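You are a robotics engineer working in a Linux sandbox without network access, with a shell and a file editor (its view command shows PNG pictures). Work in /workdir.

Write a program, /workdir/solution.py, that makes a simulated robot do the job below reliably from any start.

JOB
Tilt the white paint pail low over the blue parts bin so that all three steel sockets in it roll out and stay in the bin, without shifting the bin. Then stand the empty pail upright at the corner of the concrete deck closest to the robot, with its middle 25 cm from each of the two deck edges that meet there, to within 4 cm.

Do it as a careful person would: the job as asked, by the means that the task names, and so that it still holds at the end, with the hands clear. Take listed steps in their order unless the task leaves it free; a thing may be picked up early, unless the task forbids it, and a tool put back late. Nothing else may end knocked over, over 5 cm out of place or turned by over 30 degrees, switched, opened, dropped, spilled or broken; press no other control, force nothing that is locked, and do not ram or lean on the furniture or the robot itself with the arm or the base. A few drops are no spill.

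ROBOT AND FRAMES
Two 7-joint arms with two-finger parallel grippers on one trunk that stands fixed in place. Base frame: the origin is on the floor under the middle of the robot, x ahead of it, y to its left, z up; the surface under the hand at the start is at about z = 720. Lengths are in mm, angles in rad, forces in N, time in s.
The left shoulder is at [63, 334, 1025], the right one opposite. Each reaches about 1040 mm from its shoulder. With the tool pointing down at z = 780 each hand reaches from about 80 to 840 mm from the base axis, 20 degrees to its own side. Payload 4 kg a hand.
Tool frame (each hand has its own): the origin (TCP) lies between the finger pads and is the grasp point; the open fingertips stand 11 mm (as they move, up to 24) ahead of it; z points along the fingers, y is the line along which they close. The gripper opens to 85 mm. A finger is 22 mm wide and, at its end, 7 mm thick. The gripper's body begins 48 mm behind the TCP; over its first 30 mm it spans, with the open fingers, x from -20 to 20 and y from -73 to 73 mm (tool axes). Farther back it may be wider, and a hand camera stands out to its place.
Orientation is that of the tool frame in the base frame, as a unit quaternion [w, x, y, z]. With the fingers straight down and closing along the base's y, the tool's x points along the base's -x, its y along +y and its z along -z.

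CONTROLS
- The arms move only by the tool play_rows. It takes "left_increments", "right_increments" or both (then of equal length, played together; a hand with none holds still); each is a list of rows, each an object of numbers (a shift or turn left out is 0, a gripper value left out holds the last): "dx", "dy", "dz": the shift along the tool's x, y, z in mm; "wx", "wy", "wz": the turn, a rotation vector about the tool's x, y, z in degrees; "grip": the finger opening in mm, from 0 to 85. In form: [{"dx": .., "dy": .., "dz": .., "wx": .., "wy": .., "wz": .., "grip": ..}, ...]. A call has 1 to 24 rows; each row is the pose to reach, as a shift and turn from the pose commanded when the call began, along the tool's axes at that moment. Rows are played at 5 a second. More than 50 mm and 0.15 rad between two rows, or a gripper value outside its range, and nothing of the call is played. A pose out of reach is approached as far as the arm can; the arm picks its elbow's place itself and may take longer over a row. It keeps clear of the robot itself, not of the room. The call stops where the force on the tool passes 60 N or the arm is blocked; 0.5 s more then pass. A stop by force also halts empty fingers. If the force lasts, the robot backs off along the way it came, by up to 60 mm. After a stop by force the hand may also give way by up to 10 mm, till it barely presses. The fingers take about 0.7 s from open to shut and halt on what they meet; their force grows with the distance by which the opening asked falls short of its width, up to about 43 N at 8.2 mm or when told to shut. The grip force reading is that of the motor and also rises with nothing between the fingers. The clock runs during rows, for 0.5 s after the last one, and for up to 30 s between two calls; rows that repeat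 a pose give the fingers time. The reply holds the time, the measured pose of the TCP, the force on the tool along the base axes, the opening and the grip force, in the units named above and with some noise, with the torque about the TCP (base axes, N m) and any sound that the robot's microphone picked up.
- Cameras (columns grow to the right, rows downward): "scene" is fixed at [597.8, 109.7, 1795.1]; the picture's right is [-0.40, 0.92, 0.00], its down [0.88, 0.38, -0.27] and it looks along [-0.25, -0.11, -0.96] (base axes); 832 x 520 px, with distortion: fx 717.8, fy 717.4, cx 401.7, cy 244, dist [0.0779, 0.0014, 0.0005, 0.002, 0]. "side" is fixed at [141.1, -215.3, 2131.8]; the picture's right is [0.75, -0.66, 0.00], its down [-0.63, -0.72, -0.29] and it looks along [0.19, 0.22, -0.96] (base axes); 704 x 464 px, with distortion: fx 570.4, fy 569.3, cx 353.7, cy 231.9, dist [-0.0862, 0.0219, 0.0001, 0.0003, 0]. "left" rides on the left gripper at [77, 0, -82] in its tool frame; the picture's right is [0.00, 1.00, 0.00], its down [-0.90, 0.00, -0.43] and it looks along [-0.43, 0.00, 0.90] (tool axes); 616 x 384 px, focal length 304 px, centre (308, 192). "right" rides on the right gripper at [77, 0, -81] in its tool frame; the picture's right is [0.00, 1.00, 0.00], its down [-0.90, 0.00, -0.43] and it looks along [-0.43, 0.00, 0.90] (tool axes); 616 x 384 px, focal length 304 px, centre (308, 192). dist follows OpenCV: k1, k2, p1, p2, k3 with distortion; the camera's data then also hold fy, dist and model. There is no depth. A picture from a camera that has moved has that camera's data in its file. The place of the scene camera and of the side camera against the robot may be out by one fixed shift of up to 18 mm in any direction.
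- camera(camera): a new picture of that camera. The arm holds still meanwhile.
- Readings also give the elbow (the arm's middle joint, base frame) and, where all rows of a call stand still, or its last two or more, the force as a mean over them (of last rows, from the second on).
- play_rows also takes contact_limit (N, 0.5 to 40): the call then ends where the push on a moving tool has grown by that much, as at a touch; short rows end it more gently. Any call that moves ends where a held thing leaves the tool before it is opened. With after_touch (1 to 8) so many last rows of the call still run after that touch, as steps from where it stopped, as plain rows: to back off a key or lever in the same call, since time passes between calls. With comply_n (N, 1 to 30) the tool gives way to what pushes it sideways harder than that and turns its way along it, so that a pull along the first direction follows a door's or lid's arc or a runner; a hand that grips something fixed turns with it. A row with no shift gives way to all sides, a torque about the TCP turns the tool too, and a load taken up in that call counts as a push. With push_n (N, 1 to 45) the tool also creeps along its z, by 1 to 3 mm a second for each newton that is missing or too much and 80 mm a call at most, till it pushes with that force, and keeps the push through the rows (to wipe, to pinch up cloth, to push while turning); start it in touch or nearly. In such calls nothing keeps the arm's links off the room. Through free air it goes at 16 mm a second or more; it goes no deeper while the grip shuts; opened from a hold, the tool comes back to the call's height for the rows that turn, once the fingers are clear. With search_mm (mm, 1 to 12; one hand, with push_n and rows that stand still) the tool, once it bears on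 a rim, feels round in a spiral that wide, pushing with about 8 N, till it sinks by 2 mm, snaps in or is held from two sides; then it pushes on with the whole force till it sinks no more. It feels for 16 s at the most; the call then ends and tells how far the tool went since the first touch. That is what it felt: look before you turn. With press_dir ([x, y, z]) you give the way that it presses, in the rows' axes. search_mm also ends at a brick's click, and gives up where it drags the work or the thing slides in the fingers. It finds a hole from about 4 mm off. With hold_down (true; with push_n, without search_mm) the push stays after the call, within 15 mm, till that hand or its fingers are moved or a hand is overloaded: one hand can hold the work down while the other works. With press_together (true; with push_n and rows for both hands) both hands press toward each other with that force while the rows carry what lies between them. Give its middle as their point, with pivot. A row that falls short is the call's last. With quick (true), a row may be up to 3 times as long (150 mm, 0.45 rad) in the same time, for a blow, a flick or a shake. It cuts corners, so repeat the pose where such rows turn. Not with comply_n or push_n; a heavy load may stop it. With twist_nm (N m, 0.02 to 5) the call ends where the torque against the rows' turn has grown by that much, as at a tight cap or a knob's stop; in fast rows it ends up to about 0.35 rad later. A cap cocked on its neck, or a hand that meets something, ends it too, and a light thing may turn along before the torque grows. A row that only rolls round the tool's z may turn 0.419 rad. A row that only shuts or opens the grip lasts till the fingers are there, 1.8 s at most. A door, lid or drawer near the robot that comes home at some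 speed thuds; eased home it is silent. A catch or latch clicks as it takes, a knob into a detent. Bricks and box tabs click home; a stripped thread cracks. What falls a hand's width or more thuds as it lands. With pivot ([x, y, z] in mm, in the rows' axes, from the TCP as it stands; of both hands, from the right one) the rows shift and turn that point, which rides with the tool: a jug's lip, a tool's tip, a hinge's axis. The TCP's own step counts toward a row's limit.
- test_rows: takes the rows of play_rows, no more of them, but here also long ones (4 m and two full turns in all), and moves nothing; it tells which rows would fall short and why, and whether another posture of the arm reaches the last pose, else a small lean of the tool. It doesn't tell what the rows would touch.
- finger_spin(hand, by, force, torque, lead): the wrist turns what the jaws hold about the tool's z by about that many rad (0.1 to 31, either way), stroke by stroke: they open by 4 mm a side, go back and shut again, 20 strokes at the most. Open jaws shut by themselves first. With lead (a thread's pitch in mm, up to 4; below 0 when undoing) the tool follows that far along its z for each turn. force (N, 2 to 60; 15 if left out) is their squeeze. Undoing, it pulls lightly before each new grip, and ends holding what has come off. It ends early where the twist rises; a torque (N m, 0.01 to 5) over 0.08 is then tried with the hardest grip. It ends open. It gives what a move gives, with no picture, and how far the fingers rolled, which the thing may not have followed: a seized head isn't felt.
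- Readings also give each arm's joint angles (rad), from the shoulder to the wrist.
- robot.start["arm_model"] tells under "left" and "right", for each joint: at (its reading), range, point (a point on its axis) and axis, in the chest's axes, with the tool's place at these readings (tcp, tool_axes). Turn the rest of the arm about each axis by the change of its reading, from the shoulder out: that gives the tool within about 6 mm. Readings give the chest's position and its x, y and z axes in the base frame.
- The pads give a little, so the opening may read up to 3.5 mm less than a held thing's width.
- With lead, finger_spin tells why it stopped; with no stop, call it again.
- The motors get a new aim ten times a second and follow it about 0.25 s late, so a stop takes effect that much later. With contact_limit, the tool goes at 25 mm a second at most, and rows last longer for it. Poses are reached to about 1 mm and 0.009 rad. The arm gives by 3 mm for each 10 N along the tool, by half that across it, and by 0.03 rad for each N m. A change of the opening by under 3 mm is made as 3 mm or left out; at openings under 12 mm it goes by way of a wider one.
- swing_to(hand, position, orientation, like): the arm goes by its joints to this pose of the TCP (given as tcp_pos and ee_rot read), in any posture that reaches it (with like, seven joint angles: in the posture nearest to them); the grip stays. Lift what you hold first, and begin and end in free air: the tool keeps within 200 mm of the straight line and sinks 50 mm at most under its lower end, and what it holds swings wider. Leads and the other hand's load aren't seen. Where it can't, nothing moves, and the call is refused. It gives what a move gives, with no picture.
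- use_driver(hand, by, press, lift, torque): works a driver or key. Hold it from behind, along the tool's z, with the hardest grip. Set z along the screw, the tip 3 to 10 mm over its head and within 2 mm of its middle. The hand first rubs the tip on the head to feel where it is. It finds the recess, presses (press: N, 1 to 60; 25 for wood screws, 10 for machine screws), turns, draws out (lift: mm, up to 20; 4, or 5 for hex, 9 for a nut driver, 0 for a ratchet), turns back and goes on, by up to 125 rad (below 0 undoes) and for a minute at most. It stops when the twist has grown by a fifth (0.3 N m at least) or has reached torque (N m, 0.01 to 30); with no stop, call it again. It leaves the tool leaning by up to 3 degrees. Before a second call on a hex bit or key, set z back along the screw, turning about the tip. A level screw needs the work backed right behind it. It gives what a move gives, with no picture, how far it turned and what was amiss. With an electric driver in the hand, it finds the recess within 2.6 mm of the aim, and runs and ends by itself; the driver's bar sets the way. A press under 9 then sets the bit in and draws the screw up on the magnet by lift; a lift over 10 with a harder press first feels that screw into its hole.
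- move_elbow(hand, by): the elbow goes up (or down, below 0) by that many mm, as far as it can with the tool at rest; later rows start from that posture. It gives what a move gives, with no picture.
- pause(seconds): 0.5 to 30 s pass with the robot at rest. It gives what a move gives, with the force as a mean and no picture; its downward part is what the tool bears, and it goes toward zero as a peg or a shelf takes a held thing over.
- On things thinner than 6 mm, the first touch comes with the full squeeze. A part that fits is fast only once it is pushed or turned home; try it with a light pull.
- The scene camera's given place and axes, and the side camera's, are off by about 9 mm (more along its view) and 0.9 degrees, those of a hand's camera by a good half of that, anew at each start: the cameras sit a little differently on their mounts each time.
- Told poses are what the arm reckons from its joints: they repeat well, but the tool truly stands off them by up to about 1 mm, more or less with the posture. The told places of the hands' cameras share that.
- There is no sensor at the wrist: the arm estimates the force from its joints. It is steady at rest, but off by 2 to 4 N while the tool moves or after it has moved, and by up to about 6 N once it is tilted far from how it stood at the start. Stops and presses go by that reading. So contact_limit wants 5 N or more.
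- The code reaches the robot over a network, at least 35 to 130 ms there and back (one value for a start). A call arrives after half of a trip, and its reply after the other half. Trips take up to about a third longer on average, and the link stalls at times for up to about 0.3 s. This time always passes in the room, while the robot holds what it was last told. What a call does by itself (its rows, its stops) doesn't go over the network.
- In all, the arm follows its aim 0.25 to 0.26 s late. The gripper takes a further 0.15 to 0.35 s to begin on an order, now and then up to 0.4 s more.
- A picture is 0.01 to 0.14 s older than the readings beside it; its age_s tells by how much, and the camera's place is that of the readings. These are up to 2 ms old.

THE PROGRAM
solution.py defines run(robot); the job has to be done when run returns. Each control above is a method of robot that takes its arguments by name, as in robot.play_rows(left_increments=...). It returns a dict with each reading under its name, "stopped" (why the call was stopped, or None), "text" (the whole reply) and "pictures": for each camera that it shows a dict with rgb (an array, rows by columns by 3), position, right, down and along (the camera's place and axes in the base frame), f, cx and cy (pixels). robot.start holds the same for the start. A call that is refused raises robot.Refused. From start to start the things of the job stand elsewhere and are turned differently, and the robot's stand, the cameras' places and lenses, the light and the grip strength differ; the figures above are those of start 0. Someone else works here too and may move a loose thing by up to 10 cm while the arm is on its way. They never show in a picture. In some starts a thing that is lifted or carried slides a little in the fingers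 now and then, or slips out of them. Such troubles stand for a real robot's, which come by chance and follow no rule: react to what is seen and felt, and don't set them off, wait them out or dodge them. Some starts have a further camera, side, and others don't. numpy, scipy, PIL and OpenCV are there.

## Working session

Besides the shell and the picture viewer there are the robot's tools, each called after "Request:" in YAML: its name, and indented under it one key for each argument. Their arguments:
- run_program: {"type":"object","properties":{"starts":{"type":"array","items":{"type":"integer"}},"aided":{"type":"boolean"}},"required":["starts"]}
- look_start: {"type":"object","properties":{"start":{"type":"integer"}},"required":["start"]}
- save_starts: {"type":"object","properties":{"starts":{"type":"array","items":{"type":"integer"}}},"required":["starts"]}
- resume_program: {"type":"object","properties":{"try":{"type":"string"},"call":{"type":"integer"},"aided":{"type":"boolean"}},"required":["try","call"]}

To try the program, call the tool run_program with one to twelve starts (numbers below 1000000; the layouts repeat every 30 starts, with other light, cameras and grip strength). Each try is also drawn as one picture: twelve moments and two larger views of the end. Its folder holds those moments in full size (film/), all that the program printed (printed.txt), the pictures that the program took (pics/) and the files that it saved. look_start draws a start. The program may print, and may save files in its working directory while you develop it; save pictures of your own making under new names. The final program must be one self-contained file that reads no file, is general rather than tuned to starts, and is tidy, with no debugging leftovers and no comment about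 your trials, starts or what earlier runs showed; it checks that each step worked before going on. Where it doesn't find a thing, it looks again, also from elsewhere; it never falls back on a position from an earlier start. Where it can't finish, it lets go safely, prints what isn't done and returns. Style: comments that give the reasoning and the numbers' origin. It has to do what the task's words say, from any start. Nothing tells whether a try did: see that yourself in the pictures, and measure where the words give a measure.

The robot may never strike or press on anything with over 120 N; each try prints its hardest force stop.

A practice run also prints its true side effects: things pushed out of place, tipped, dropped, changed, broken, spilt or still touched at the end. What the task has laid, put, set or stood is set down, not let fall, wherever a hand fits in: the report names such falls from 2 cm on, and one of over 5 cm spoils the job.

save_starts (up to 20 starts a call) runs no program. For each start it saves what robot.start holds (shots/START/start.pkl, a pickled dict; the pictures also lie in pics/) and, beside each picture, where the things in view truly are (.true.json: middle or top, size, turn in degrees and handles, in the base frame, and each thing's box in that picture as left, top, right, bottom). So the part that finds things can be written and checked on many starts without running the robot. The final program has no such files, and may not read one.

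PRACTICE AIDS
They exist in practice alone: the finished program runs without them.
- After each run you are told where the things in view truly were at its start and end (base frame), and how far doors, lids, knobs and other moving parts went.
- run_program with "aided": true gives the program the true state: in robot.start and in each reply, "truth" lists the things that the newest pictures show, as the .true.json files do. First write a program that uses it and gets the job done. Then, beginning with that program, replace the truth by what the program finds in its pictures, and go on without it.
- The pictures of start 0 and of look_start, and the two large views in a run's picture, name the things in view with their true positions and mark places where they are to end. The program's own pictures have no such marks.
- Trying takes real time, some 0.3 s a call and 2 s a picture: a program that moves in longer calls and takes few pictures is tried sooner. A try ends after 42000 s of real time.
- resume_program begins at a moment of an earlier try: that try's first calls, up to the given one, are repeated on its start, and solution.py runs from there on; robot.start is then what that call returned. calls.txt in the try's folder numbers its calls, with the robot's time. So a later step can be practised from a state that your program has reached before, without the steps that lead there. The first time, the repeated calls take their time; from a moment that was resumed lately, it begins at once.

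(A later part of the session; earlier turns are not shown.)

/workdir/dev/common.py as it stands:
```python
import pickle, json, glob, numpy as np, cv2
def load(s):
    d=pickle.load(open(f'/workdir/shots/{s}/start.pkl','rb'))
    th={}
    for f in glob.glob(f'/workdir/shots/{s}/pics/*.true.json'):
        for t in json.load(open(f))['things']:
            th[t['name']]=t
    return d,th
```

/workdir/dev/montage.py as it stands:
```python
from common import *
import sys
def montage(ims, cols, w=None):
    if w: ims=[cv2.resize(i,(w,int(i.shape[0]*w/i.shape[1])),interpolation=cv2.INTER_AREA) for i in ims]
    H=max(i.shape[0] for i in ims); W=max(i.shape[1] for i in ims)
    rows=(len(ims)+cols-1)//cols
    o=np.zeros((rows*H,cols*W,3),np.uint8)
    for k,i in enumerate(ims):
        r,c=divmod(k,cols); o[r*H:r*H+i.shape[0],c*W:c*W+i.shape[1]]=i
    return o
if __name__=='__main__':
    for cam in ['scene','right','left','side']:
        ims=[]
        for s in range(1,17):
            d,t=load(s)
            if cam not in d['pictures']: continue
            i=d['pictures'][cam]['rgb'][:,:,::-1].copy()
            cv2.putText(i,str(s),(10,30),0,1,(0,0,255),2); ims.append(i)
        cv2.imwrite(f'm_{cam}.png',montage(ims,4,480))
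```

View /workdir/dev/m_scene.png

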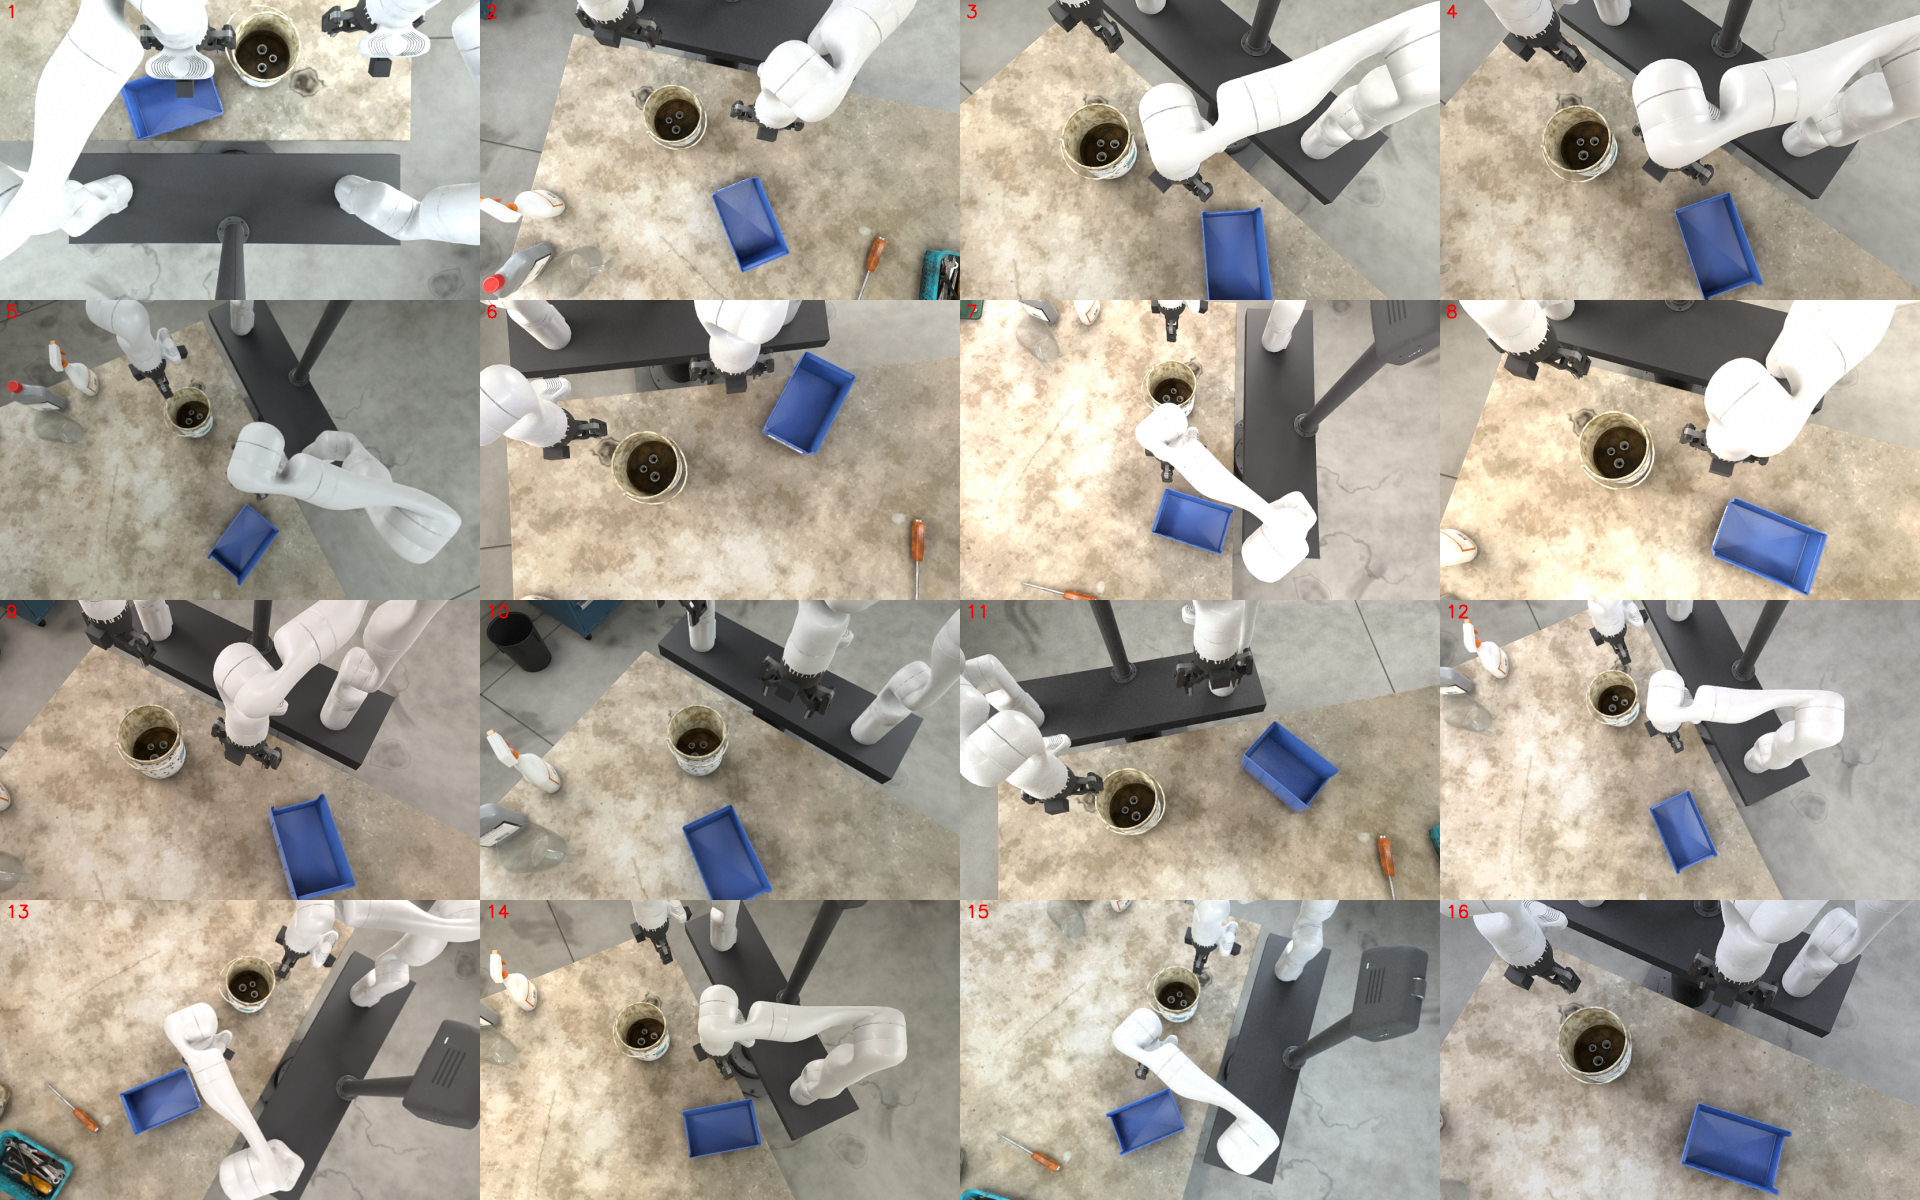

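View /workdir/dev/m_right.png

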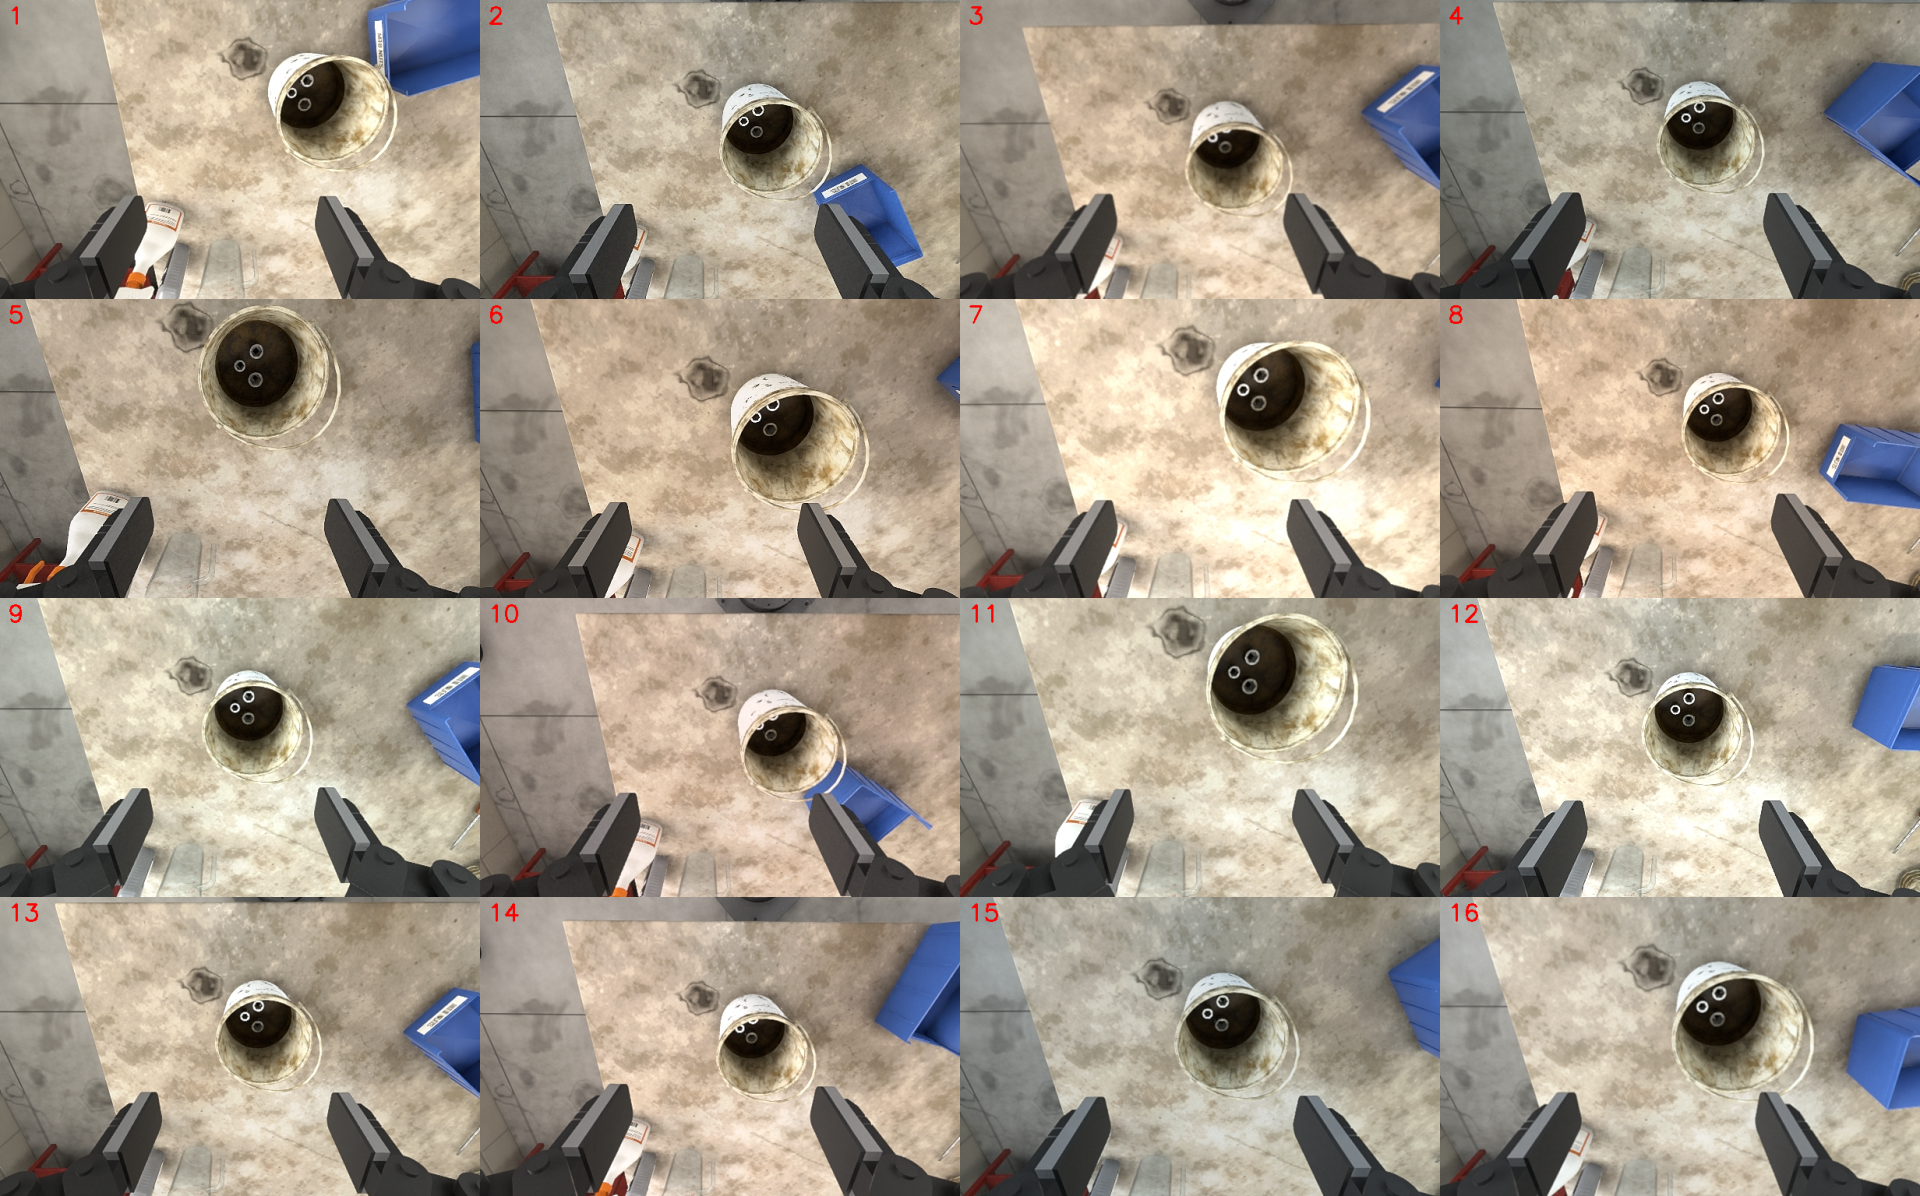

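```bash
cd /workdir/dev; python3 -c "
from montage import *
ims=[]
for s,cam in [(7,'right'),(11,'right'),(5,'right'),(7,'left'),(2,'left'),(25,'left')]:
    d,t=load(s)
    tt=json.load(open(f'/workdir/shots/{s}/pics/000_{cam}.true.json'))['things']
    b=[x for x in tt if x['name']=='paint pail'][0]['box']
    cx=(b[0]+b[2])//2;cy=(b[1]+b[3])//2
    i=cv2.copyMakeBorder(d['pictures'][cam]['rgb'][:,:,::-1],200,200,200,200,0)
    i=i[cy+200-120:cy+200+120,cx+200-120:cx+200+120]
    ims.append(cv2.resize(i,None,fx=2.5,fy=2.5,interpolation=cv2.INTER_CUBIC))
cv2.imwrite('m.png',montage(ims,3))
ims=[]
for s in [0,1,3,4,7,14,18,19,20,24,25,27]:
    d,t=load(s)
    i=d['pictures']['left']['rgb'][:,:,::-1].copy();cv2.putText(i,str(s),(10,30),0,1,(0,0,255),2); ims.append(i)
cv2.imwrite('m2.png',montage(ims,3))
"
```

```text
(no output)
```

View /workdir/dev/m.png

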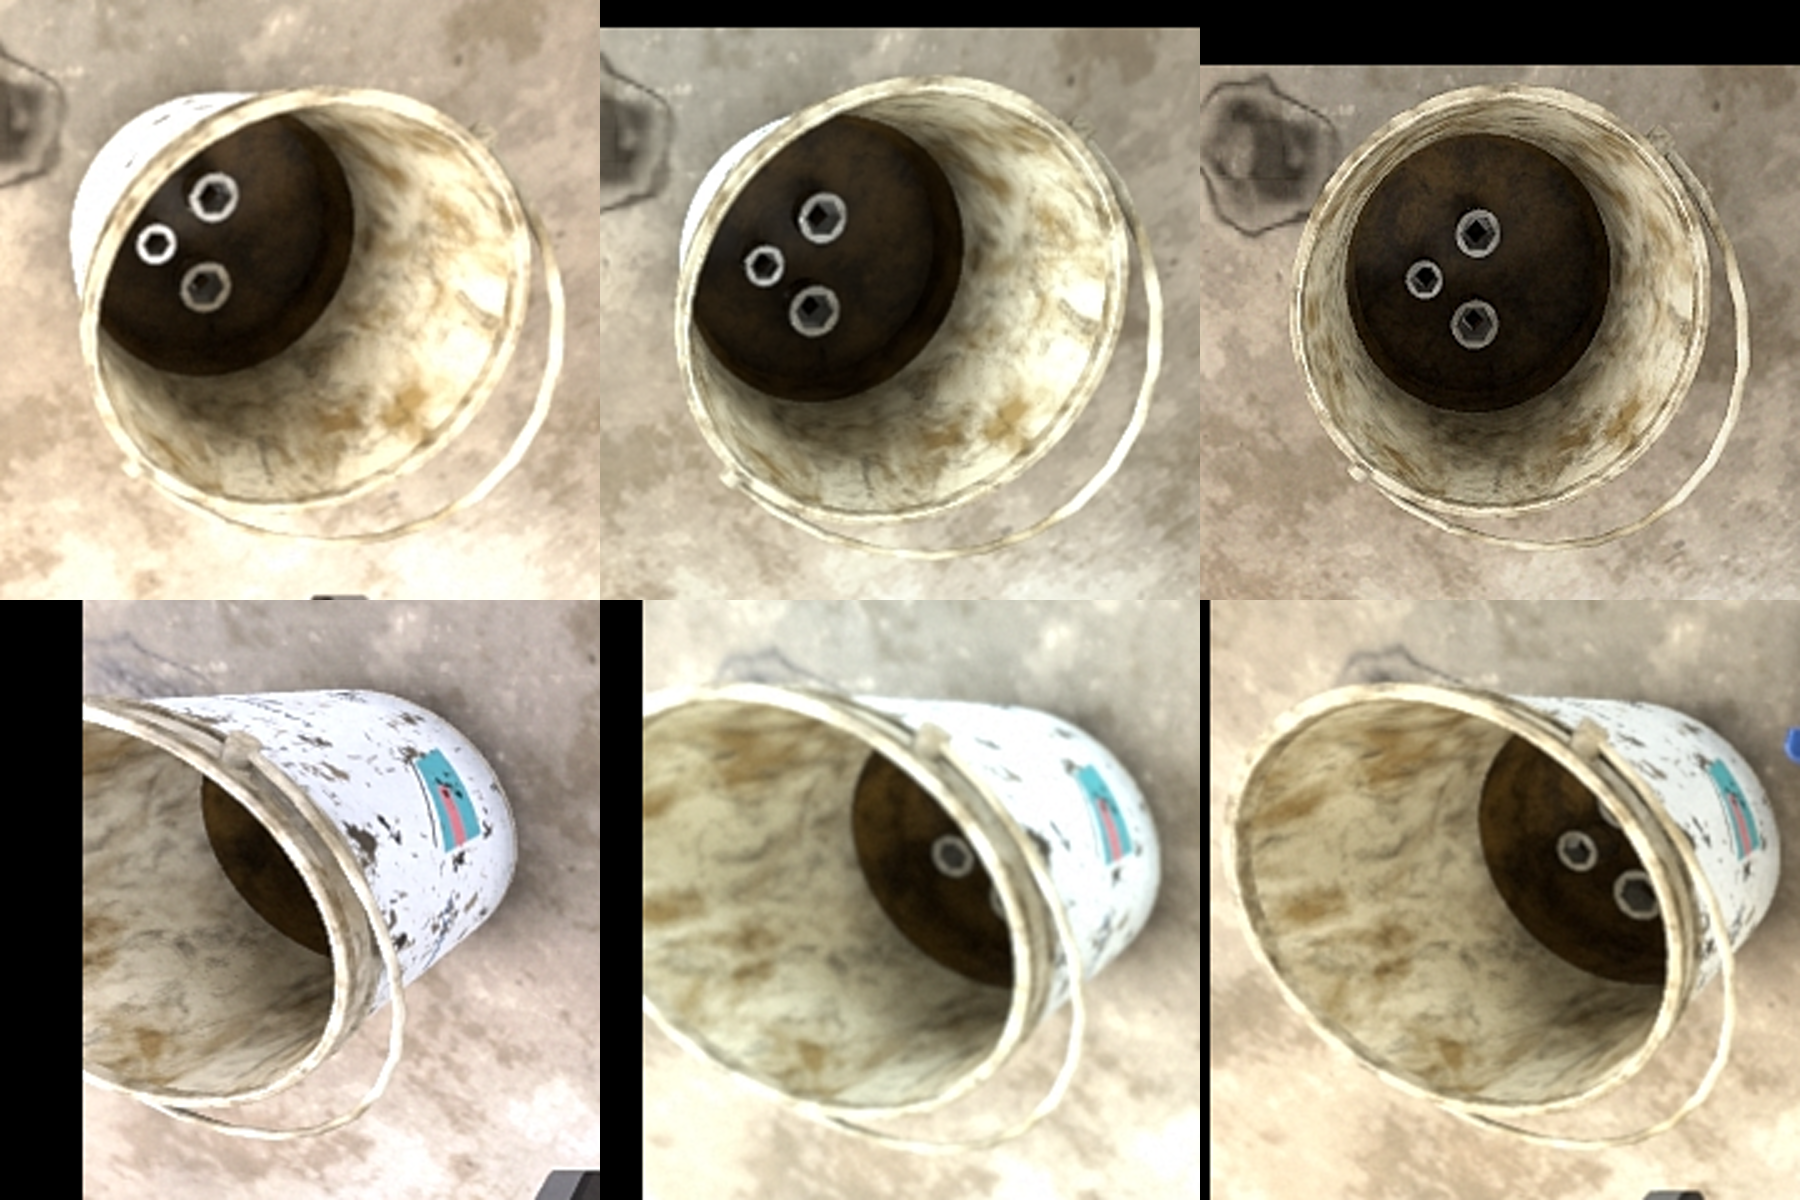

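View /workdir/dev/m2.png

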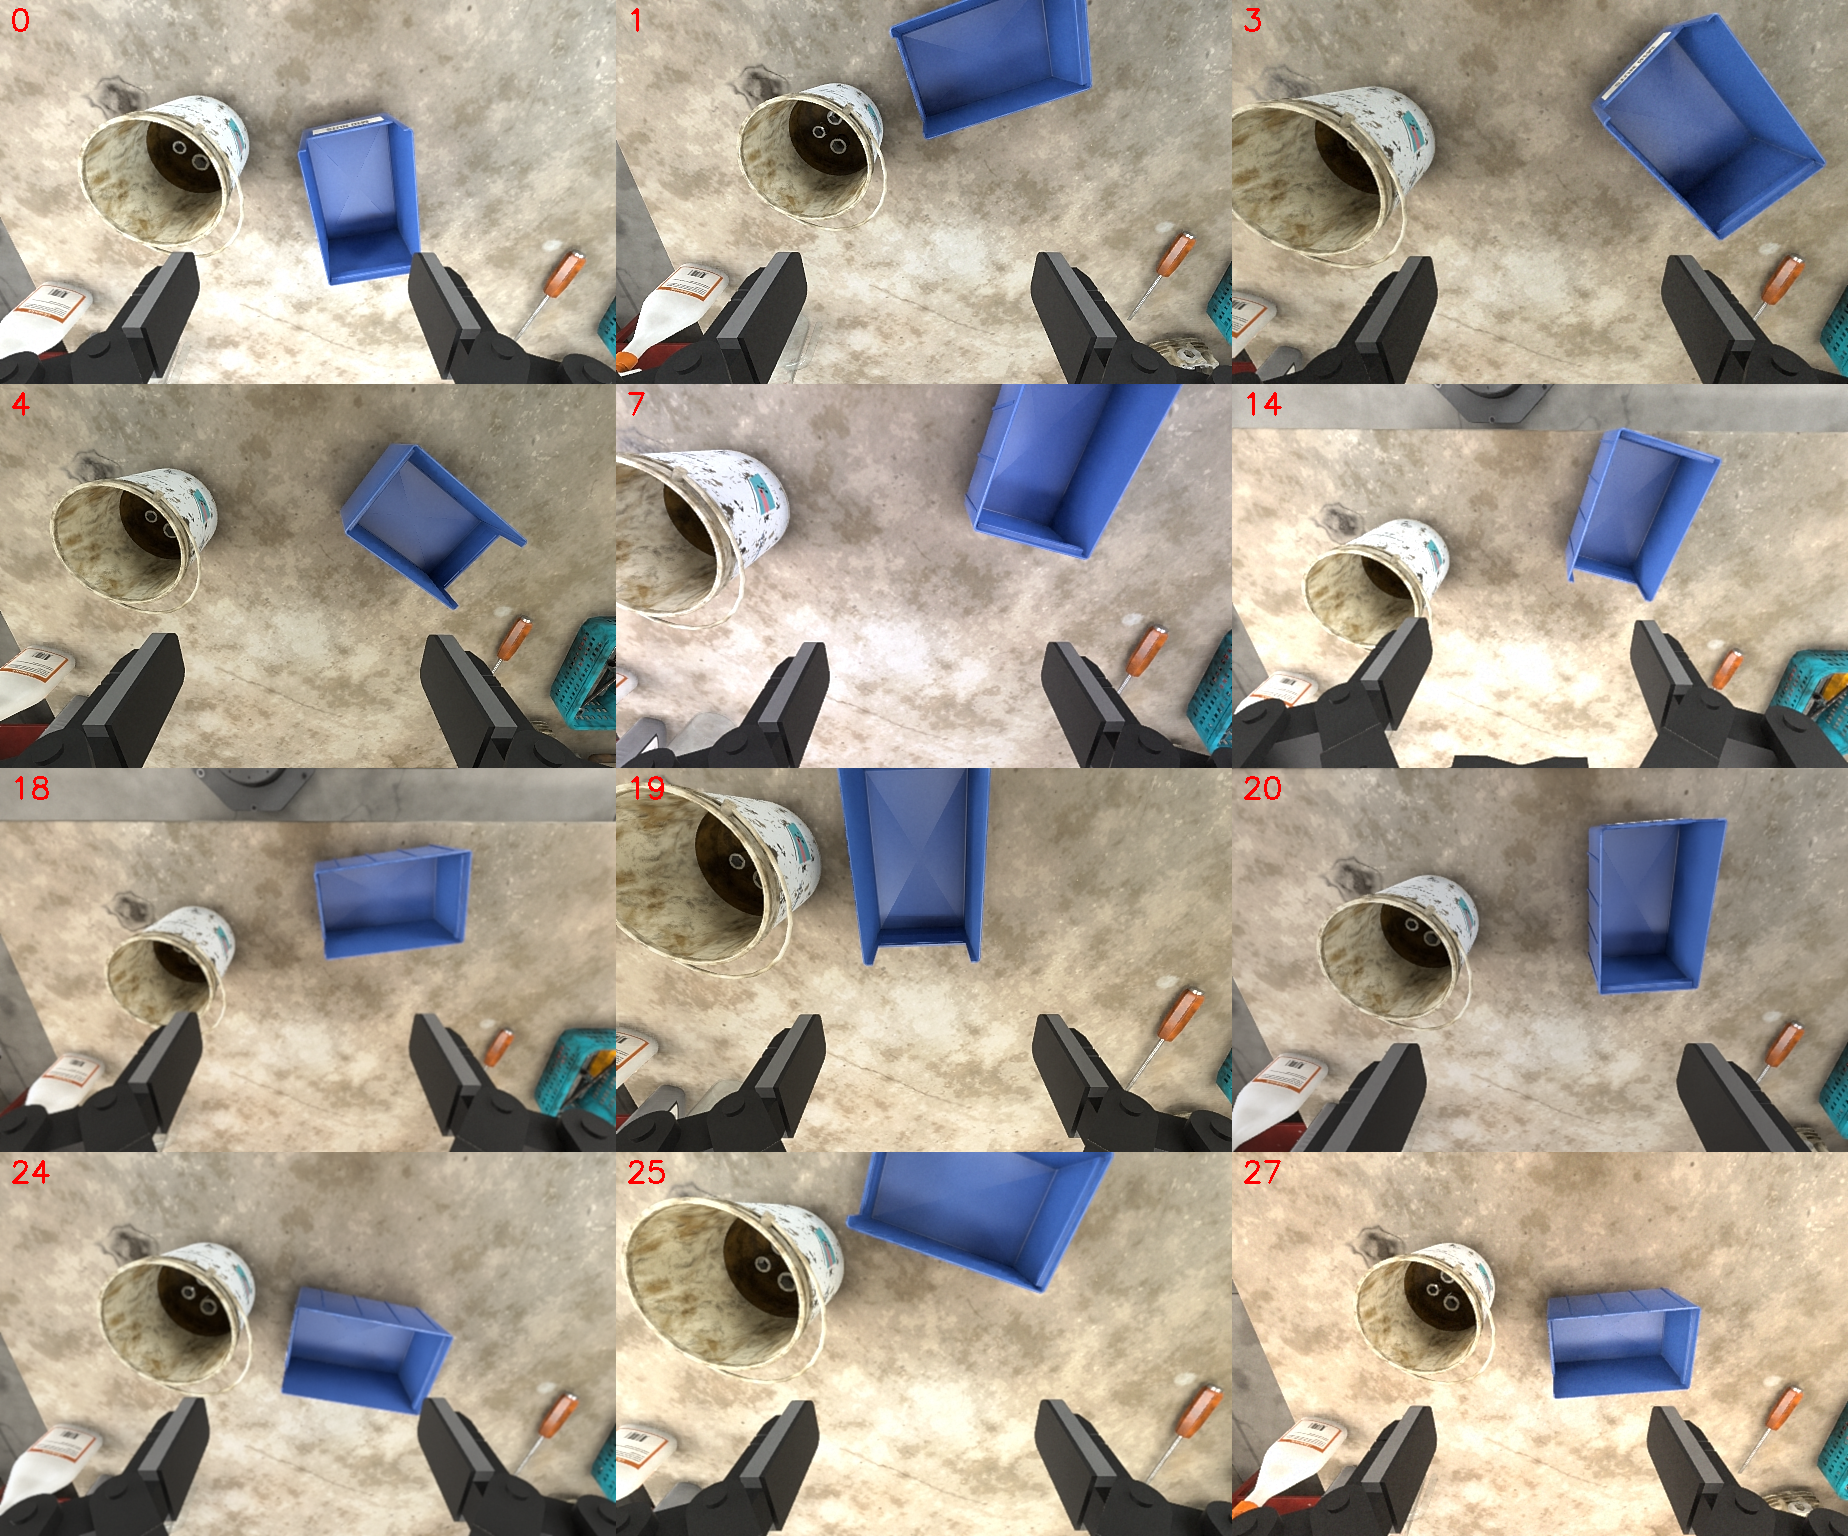

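```bash
cd /workdir/dev; cat > lib0.py <<'E'
import numpy as np, cv2, pickle
from scipy.spatial.transform import Rotation as Rot
def pose(R,p):
    T=np.eye(4);T[:3,:3]=R;T[:3,3]=p;return T
def rot(axis,deg):
    a=np.array(axis,float);return Rot.from_rotvec(a/np.linalg.norm(a)*np.radians(deg)).as_matrix()
DOWN=np.diag([-1.,1,-1])
class Bot:
    def __init__(s,robot):
        s.r=robot;s.last=robot.start;s.n=0
    def T(s,h):
        q=s.last[h+'_ee_rot'];return pose(Rot.from_quat([q[1],q[2],q[3],q[0]]).as_matrix(),s.last[h+'_tcp_pos'])
    def rows(s,h,Ts,grip=None):
        I=np.linalg.inv(s.T(h));out=[]
        for T in Ts:
            D=I@T;w=np.degrees(Rot.from_matrix(D[:3,:3]).as_rotvec())
            r=dict(dx=D[0,3],dy=D[1,3],dz=D[2,3],wx=w[0],wy=w[1],wz=w[2])
            r={k:float(v) for k,v in r.items()}
            if grip is not None:r['grip']=grip
            out.append(r)
        return out
    def play(s,h,Ts,grip=None,**k):
        for i in range(0,len(Ts),24):
            s.last=s.r.play_rows(**{h+'_increments':s.rows(h,Ts[i:i+24],grip)},**k)
            if s.last['stopped']: print('STOP',s.last['stopped']);return False
        return True
    def line(s,A,B,mm=40,deg=7):
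        w=Rot.from_matrix(A[:3,:3].T@B[:3,:3]).as_rotvec()
        n=max(1,int(np.ceil(max(np.linalg.norm(B[:3,3]-A[:3,3])/mm,np.degrees(np.linalg.norm(w))/deg))))
        return [pose(A[:3,:3]@Rot.from_rotvec(w*t).as_matrix(),A[:3,3]*(1-t)+B[:3,3]*t) for t in np.arange(1,n+1)/n]
    def go(s,h,B,mm=40,deg=7,grip=None,**k):
        return s.play(h,s.line(s.T(h),B,mm,deg),grip,**k)
    def grip(s,h,g,n=5):
        s.last=s.r.play_rows(**{h+'_increments':[{'grip':g}]*n})
    def pic(s,c,name=None):
        r=s.r.camera(camera=c);s.last=r;s.n+=1
        pickle.dump({k:v for k,v in r.items()},open(f'{name or s.n}_{c}.pkl','wb'))
        return r['pictures'][c]
    def show(s,h,tag=''):
        l=s.last
        print(tag,'t',l['time'],'p',l[h+'_tcp_pos'],'F',l[h+'_wrist_force'],'M',l[h+'_torque'],'w',l[h+'_gripper_width'],l[h+'_finger_force'],'q',l[h+'_joint angles'],'el',l[h+'_elbow'])
        for t in l.get('truth',[]) if isinstance(l.get('truth',[]),list) else l['truth'].get('things',[]):
            if t['name']!='deck end':print('     ',t['name'],t.get('centre'),t.get('yaw'),t.get('tilt'),t.get('now'),t.get('axis'))
def truth(r):
    t=r['truth'];t=t if isinstance(t,list) else t['things']
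    return {x['name']:x for x in t}
E
cat > e1.py <<'E'
def run(robot):
    b=Bot(robot);t=truth(robot.start)
    print(robot.start['truth'])
    P=np.array(t['paint pail']['centre']);B=np.array(t['parts bin']['centre'])
    # close looks
    b.go('left',pose(rot([0,1,0],25.4)@DOWN,[B[0]+35,B[1],1000]));print(b.last['text'],b.last.keys(),list(b.last['pictures']))
    b.pic('left','bintop')
    b.go('left',pose(rot([1,0,0],-45)@DOWN,[B[0],B[1]+230,950]));b.pic('left','binside')
    b.go('left',pose(DOWN,[380,450,1100]))
    b.go('right',pose(rot([0,1,0],25.4)@DOWN,[P[0]+35,P[1],1020]));b.pic('right','pailtop')
    b.go('right',pose(rot([1,0,0],60)@DOWN,[P[0]+30,P[1]-200,1000]))
    b.go('right',pose(rot([1,0,0],70)@DOWN,[P[0]+30,P[1]-190,900]));b.pic('right','pailside')
    b.go('right',pose(rot([1,0,0],60)@DOWN,[P[0]+30,P[1]-200,1000]))
    az=np.radians(229);r=np.array([np.cos(az),np.sin(az),0])
    R=rot([0,0,1],-41)@DOWN
    G=pose(R,[P[0]+74*r[0],P[1]+74*r[1],890])
    up=lambda T,z:pose(T[:3,:3],T[:3,3]+[0,0,z])
    tr=robot.test_rows(right_increments=b.rows('right',[up(G,80),G,up(G,700)]));print({k:v for k,v in tr.items() if k!='pictures'})
    b.go('right',up(G,80),grip=35);b.pic('right','pre');b.show('right','pre')
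    b.go('right',G,mm=15);b.show('right','at')
    b.grip('right',0);b.show('right','closed');b.pic('right','closed');b.show('right')
    b.go('right',up(G,25),mm=8);b.last=robot.pause(seconds=1);print(b.last['text']);b.pic('right','lift');b.show('right','lift')
    b.go('right',up(G,100),mm=15)
    H=up(G,100)
    for th in (30,60,75):
        ax=np.cross([0,0,1],-r)
        b.go('right',pose(rot(ax,th)@R,H[:3,3]),deg=4);b.last=robot.pause(seconds=1);b.show('right',th);b.pic('scene');b.pic('right',f'B{th}');b.show('right',th)
    b.go('right',H,deg=4)
    for th in (-30,-60,-75):
        b.go('right',pose(rot(r,th)@R,H[:3,3]),deg=4);b.last=robot.pause(seconds=1);b.show('right',th);b.pic('scene');b.pic('right',f'A{th}');b.show('right',th)
    b.go('right',H,deg=4)
    b.go('right',up(G,20),mm=15);b.go('right',up(G,-10),mm=3,contact_limit=6);print(b.last['text'])
    b.grip('right',35);b.go('right',up(G,100));b.pic('scene');b.show('right','end')
E
cat lib0.py e1.py > ../solution.py
```

```text
(no output)
```

Request:
run_program:
  starts: [0]
  aided: true

```text
start 0: the program crashed; ended at 2 s after 2 calls; force stops 0; side effects: none; picture: runs/003_start0/film.png
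truly, at the start (base frame, mm): paint pail middle [430.0, -80.0, 815.0], turned -90.0 degrees; parts bin middle [506.0, 179.0, 782.0], turned -78.0 degrees; 14 mm socket middle [430.0, -110.0, 740.0], turned -90.0 degrees; 17 mm socket middle [405.0, -80.0, 740.0], turned -90.0 degrees; 19 mm socket middle [455.0, -80.0, 740.0], turned -90.0 degrees; deck end top [410.0, -230.0, 720.0], turned -90.0 degrees; pail handle middle [474.0, -30.0, 907.0], turned to -0.0 degrees (shut 0.0, open 160.0)
truly, at the end (base frame, mm): paint pail middle [430.0, -80.0, 815.0], turned -90.0 degrees; parts bin middle [506.0, 179.0, 782.0], turned -78.0 degrees; 14 mm socket middle [430.0, -110.0, 740.0], turned -90.0 degrees; 17 mm socket middle [405.0, -80.0, 740.0], turned -90.0 degrees; 19 mm socket middle [455.0, -80.0, 740.0], turned -90.0 degrees; deck end top [410.0, -230.0, 720.0], turned -90.0 degrees; pail handle middle [474.0, -30.0, 907.0], turned to -0.0 degrees (shut 0.0, open 160.0)
truly, parts that move: pail handle turns from 0 (shut) to 160 (open) degrees: -0 at the start, -0 to -0 on the way, -0 at the end
 'yaw': -90.0, 'tilt': 0, 'foot_top_z': [724.0, 756.0]}, {'name': '19 mm socket', 'centre': [455.0, -80.0, 740.0], 'size': [28.0, 28.0, 32.0], 'yaw': -90.0, 'tilt': 0, 'foot_top_z': [724.0, 756.0]}, {'name': 'deck end', 'top': [410.0, -230.0, 720.0], 'size': [200.0, 280.0], 'yaw': -90.0}, {'name': 'pail handle', 'centre': [474.0, -30.0, 907.0], 'handles': [[501.0, 1.0, 914.0]], 'moves': 'turns', 'axis': [0.75, -0.66, 0.0], 'pivot': [430.0, -80.0, 896.0], 'now': -0.0, 'shut_open': [0.0, 160.0]}]
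time: 1.8
left_tcp_pos: [541.4, 179.5, 999.9]
left_ee_rot: [-0.222, 0.0, 0.975, -0.002]
left_wrist_force: [0.0, -1.9, 0.8]
left_torque: [0.17, -0.07, -0.41]
left_gripper_width: 85.3
left_finger_force: 0.0
left_joint angles: [0.248, 0.862, 0.035, 0.771, -0.134, 1.944, 2.902]
left_elbow: [370.9, 257.1, 1299.2]
right_tcp_pos: [404.1, -219.2, 1152.8]
right_ee_rot: [0.002, 0.0, 1.0, 0.001]
right_wrist_force: [-0.6, 0.4, 1.0]
right_torque: [0.0, -0.13, -0.06]
right_gripper_width: 85.3
right_finger_force: 0.1
right_joint angles: [-0.489, 0.223, -1.026, 1.374, 0.192, 1.646, 2.63]
right_elbow: [132.9, -379.0, 1436.0]
left joints allow a turn about the tool's z of: [0.175, -6.283]
chest position: [-0.2, -0.1, 1024.7]
chest axes: [[1.0, 0.0, 0.0001], [0.0, 1.0, 0.0001], [-0.0001, -0.0001, 1.0]] dict_keys(['stopped', 'text', 'time', 'left_tcp_pos', 'left_ee_rot', 'left_wrist_force', 'left_torque', 'left_gripper_width', 'left_finger_force', 'left_joint angles', 'left_elbow', 'right_tcp_pos', 'right_ee_rot', 'right_wrist_force', 'right_torque', 'right_gripper_width', 'right_finger_force', 'right_joint angles', 'right_elbow', "left joints allow a turn about the tool's z of", 'chest position', 'chest axes', 'truth', 'pictures']) []
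Traceback (most recent call last):
  File "solution.py", line 54, in run
    b.go('left',pose(rot([1,0,0],-45)@DOWN,[B[0],B[1]+230,950]));b.pic('left','binside')
    ~~~~^^^^^^^^^^^^^^^^^^^^^^^^^^^^^^^^^^^^^^^^^^^^^^^^^^^^^^^^
  File "solution.py", line 32, in go
    return s.play(h,s.line(s.T(h),B,mm,deg),grip,**k)
                           ~~~^^^
  File "solution.py", line 12, in T
    q=s.last[h+'_ee_rot'];return pose(Rot.from_quat([q[1],q[2],q[3],q[0]]).as_matrix(),s.last[h+'_tcp_pos'])
      ~~~~~~^^^^^^^^^^^^^
KeyError: 'left_ee_rot'
```

```bash
cd /workdir/dev; python3 - <<'E'
s=open('lib0.py').read()
s=s.replace("r=s.r.camera(camera=c);s.last=r;s.n+=1","r=s.r.camera(camera=c);s.last={**s.last,**r};s.n+=1")
s=s.replace("pickle.dump({k:v for k,v in r.items()}","pickle.dump({k:v for k,v in s.last.items()}")
open('lib0.py','w').write(s)
E
cat lib0.py e1.py > ../solution.py; ls ../runs/*
```

```text
bintop_left.pkl
calls.txt
film
film.png
pics
printed.txt
solution.py
```

Request:
run_program:
  starts: [0]
  aided: true

```text
start 0: the program ran to its end; ended at 68 s after 52 calls; force stops 0; side effects: none; picture: runs/004_start0/film.png
truly, at the start (base frame, mm): paint pail middle [430.0, -80.0, 815.0], turned -90.0 degrees; parts bin middle [506.0, 179.0, 782.0], turned -78.0 degrees; 14 mm socket middle [430.0, -110.0, 740.0], turned -90.0 degrees; 17 mm socket middle [405.0, -80.0, 740.0], turned -90.0 degrees; 19 mm socket middle [455.0, -80.0, 740.0], turned -90.0 degrees; deck end top [410.0, -230.0, 720.0], turned -90.0 degrees; pail handle middle [474.0, -30.0, 907.0], turned to -0.0 degrees (shut 0.0, open 160.0)
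truly, at the end (base frame, mm): paint pail middle [434.0, -83.0, 815.0], turned -94.0 degrees; parts bin middle [506.0, 179.0, 782.0], turned -78.0 degrees; 14 mm socket middle [473.0, -131.0, 740.0], turned 53.0 degrees; 17 mm socket middle [494.0, -85.0, 740.0], turned -114.0 degrees; 19 mm socket middle [485.0, -110.0, 740.0], turned -63.0 degrees; deck end top [410.0, -230.0, 720.0], turned -90.0 degrees; pail handle middle [481.0, -36.0, 907.0], turned to -0.0 degrees (shut 0.0, open 160.0)
truly, parts that move: pail handle turns from 0 (shut) to 160 (open) degrees: -0 at the start, -0 to -0 on the way, -0 at the end; degreaser bottle trigger turns from 0 (shut) to 20 (open) degrees: -0 at the start, -0 to -0 on the way, -0 at the end
one
      parts bin [506.0, 179.0, 782.0] -78.0 0 None None
      14 mm socket [325.0, -5.0, 886.0] 52.0 75 None None
      17 mm socket [352.0, 34.0, 900.0] -124.0 75 None None
      19 mm socket [339.0, 14.0, 890.0] -96.0 75 None None
      pail handle [487.0, -38.0, 984.0] None None -0.0 [0.17, -0.22, -0.96]
-75 t 54.8 p [381.8, -135.9, 989.5] F [-2.5, 3.0, -4.9] M [-0.36, -0.12, 0.08] w 3.1 38.5 q [-0.014, 0.883, -0.016, 1.471, -0.724, 1.906, 2.623] el [384.9, -340.2, 1292.0]
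      paint pail [376.0, -32.0, 964.0] -118.0 75 None None
      parts bin [506.0, 179.0, 782.0] -78.0 0 None None
      14 mm socket [325.0, -5.0, 886.0] 52.0 75 None None
      17 mm socket [353.0, 34.0, 900.0] -124.0 75 None None
      19 mm socket [339.0, 14.0, 890.0] -96.0 75 None None
      pail handle [487.0, -38.0, 984.0] None None -0.0 [0.17, -0.22, -0.96]
STOP stopped in row 9 (right hand): the force on the tool changed by as much as was asked; the commanded pose now lies on the row's line, as far along as the tool got
time: 63.9
left_tcp_pos: [379.3, 452.1, 1099.7]
left_ee_rot: [0.001, 0.004, 1.0, -0.002]
left_wrist_force: [0.8, 0.3, -0.6]
left_torque: [-0.01, 0.25, -0.24]
left_gripper_width: 85.3
left_finger_force: 0.0
left_joint angles: [-1.389, 0.635, -1.801, 1.588, 0.62, 1.689, 2.77]
left_elbow: [90.8, 573.2, 1367.0]
right_tcp_pos: [382.3, -135.6, 892.3]
right_ee_rot: [0.003, 0.351, 0.936, 0.005]
right_wrist_force: [0.3, 1.3, -1.3]
right_torque: [-0.12, 0.11, 0.07]
right_gripper_width: 2.7
right_finger_force: 37.9
right_joint angles: [0.543, 0.353, 0.007, 1.983, -0.007, 0.792, 1.892]
right_elbow: [187.0, -259.0, 1419.9]
right joints allow a turn about the tool's z of: [6.109, -2.443]
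chest position: [-0.1, -0.0, 1024.7]
chest axes: [[1.0, 0.0, 0.0], [0.0, 1.0, 0.0], [0.0, 0.0, 1.0]]
stopped in row 9 (right hand): the force on the tool changed by as much as was asked; the commanded pose now lies on the row's line, as far along as the tool got
end t 67.4 p [381.2, -135.8, 990.3] F [0.9, 1.9, -3.4] M [-0.13, 0.07, -0.04] w 34.7 0.1 q [0.538, 0.22, -0.007, 1.798, 0.007, 1.124, 1.878] el [141.9, -287.9, 1434.9]
      paint pail [434.0, -83.0, 815.0] -94.0 0 None None
      parts bin [506.0, 179.0, 782.0] -78.0 0 None None
      14 mm socket [473.0, -131.0, 740.0] 53.0 0 None None
      17 mm socket [494.0, -85.0, 740.0] -114.0 0 None None
      19 mm socket [485.0, -110.0, 740.0] -63.0 0 None None
      pail handle [481.0, -36.0, 907.0] None None -0.0 [0.71, -0.71, 0.0]
```

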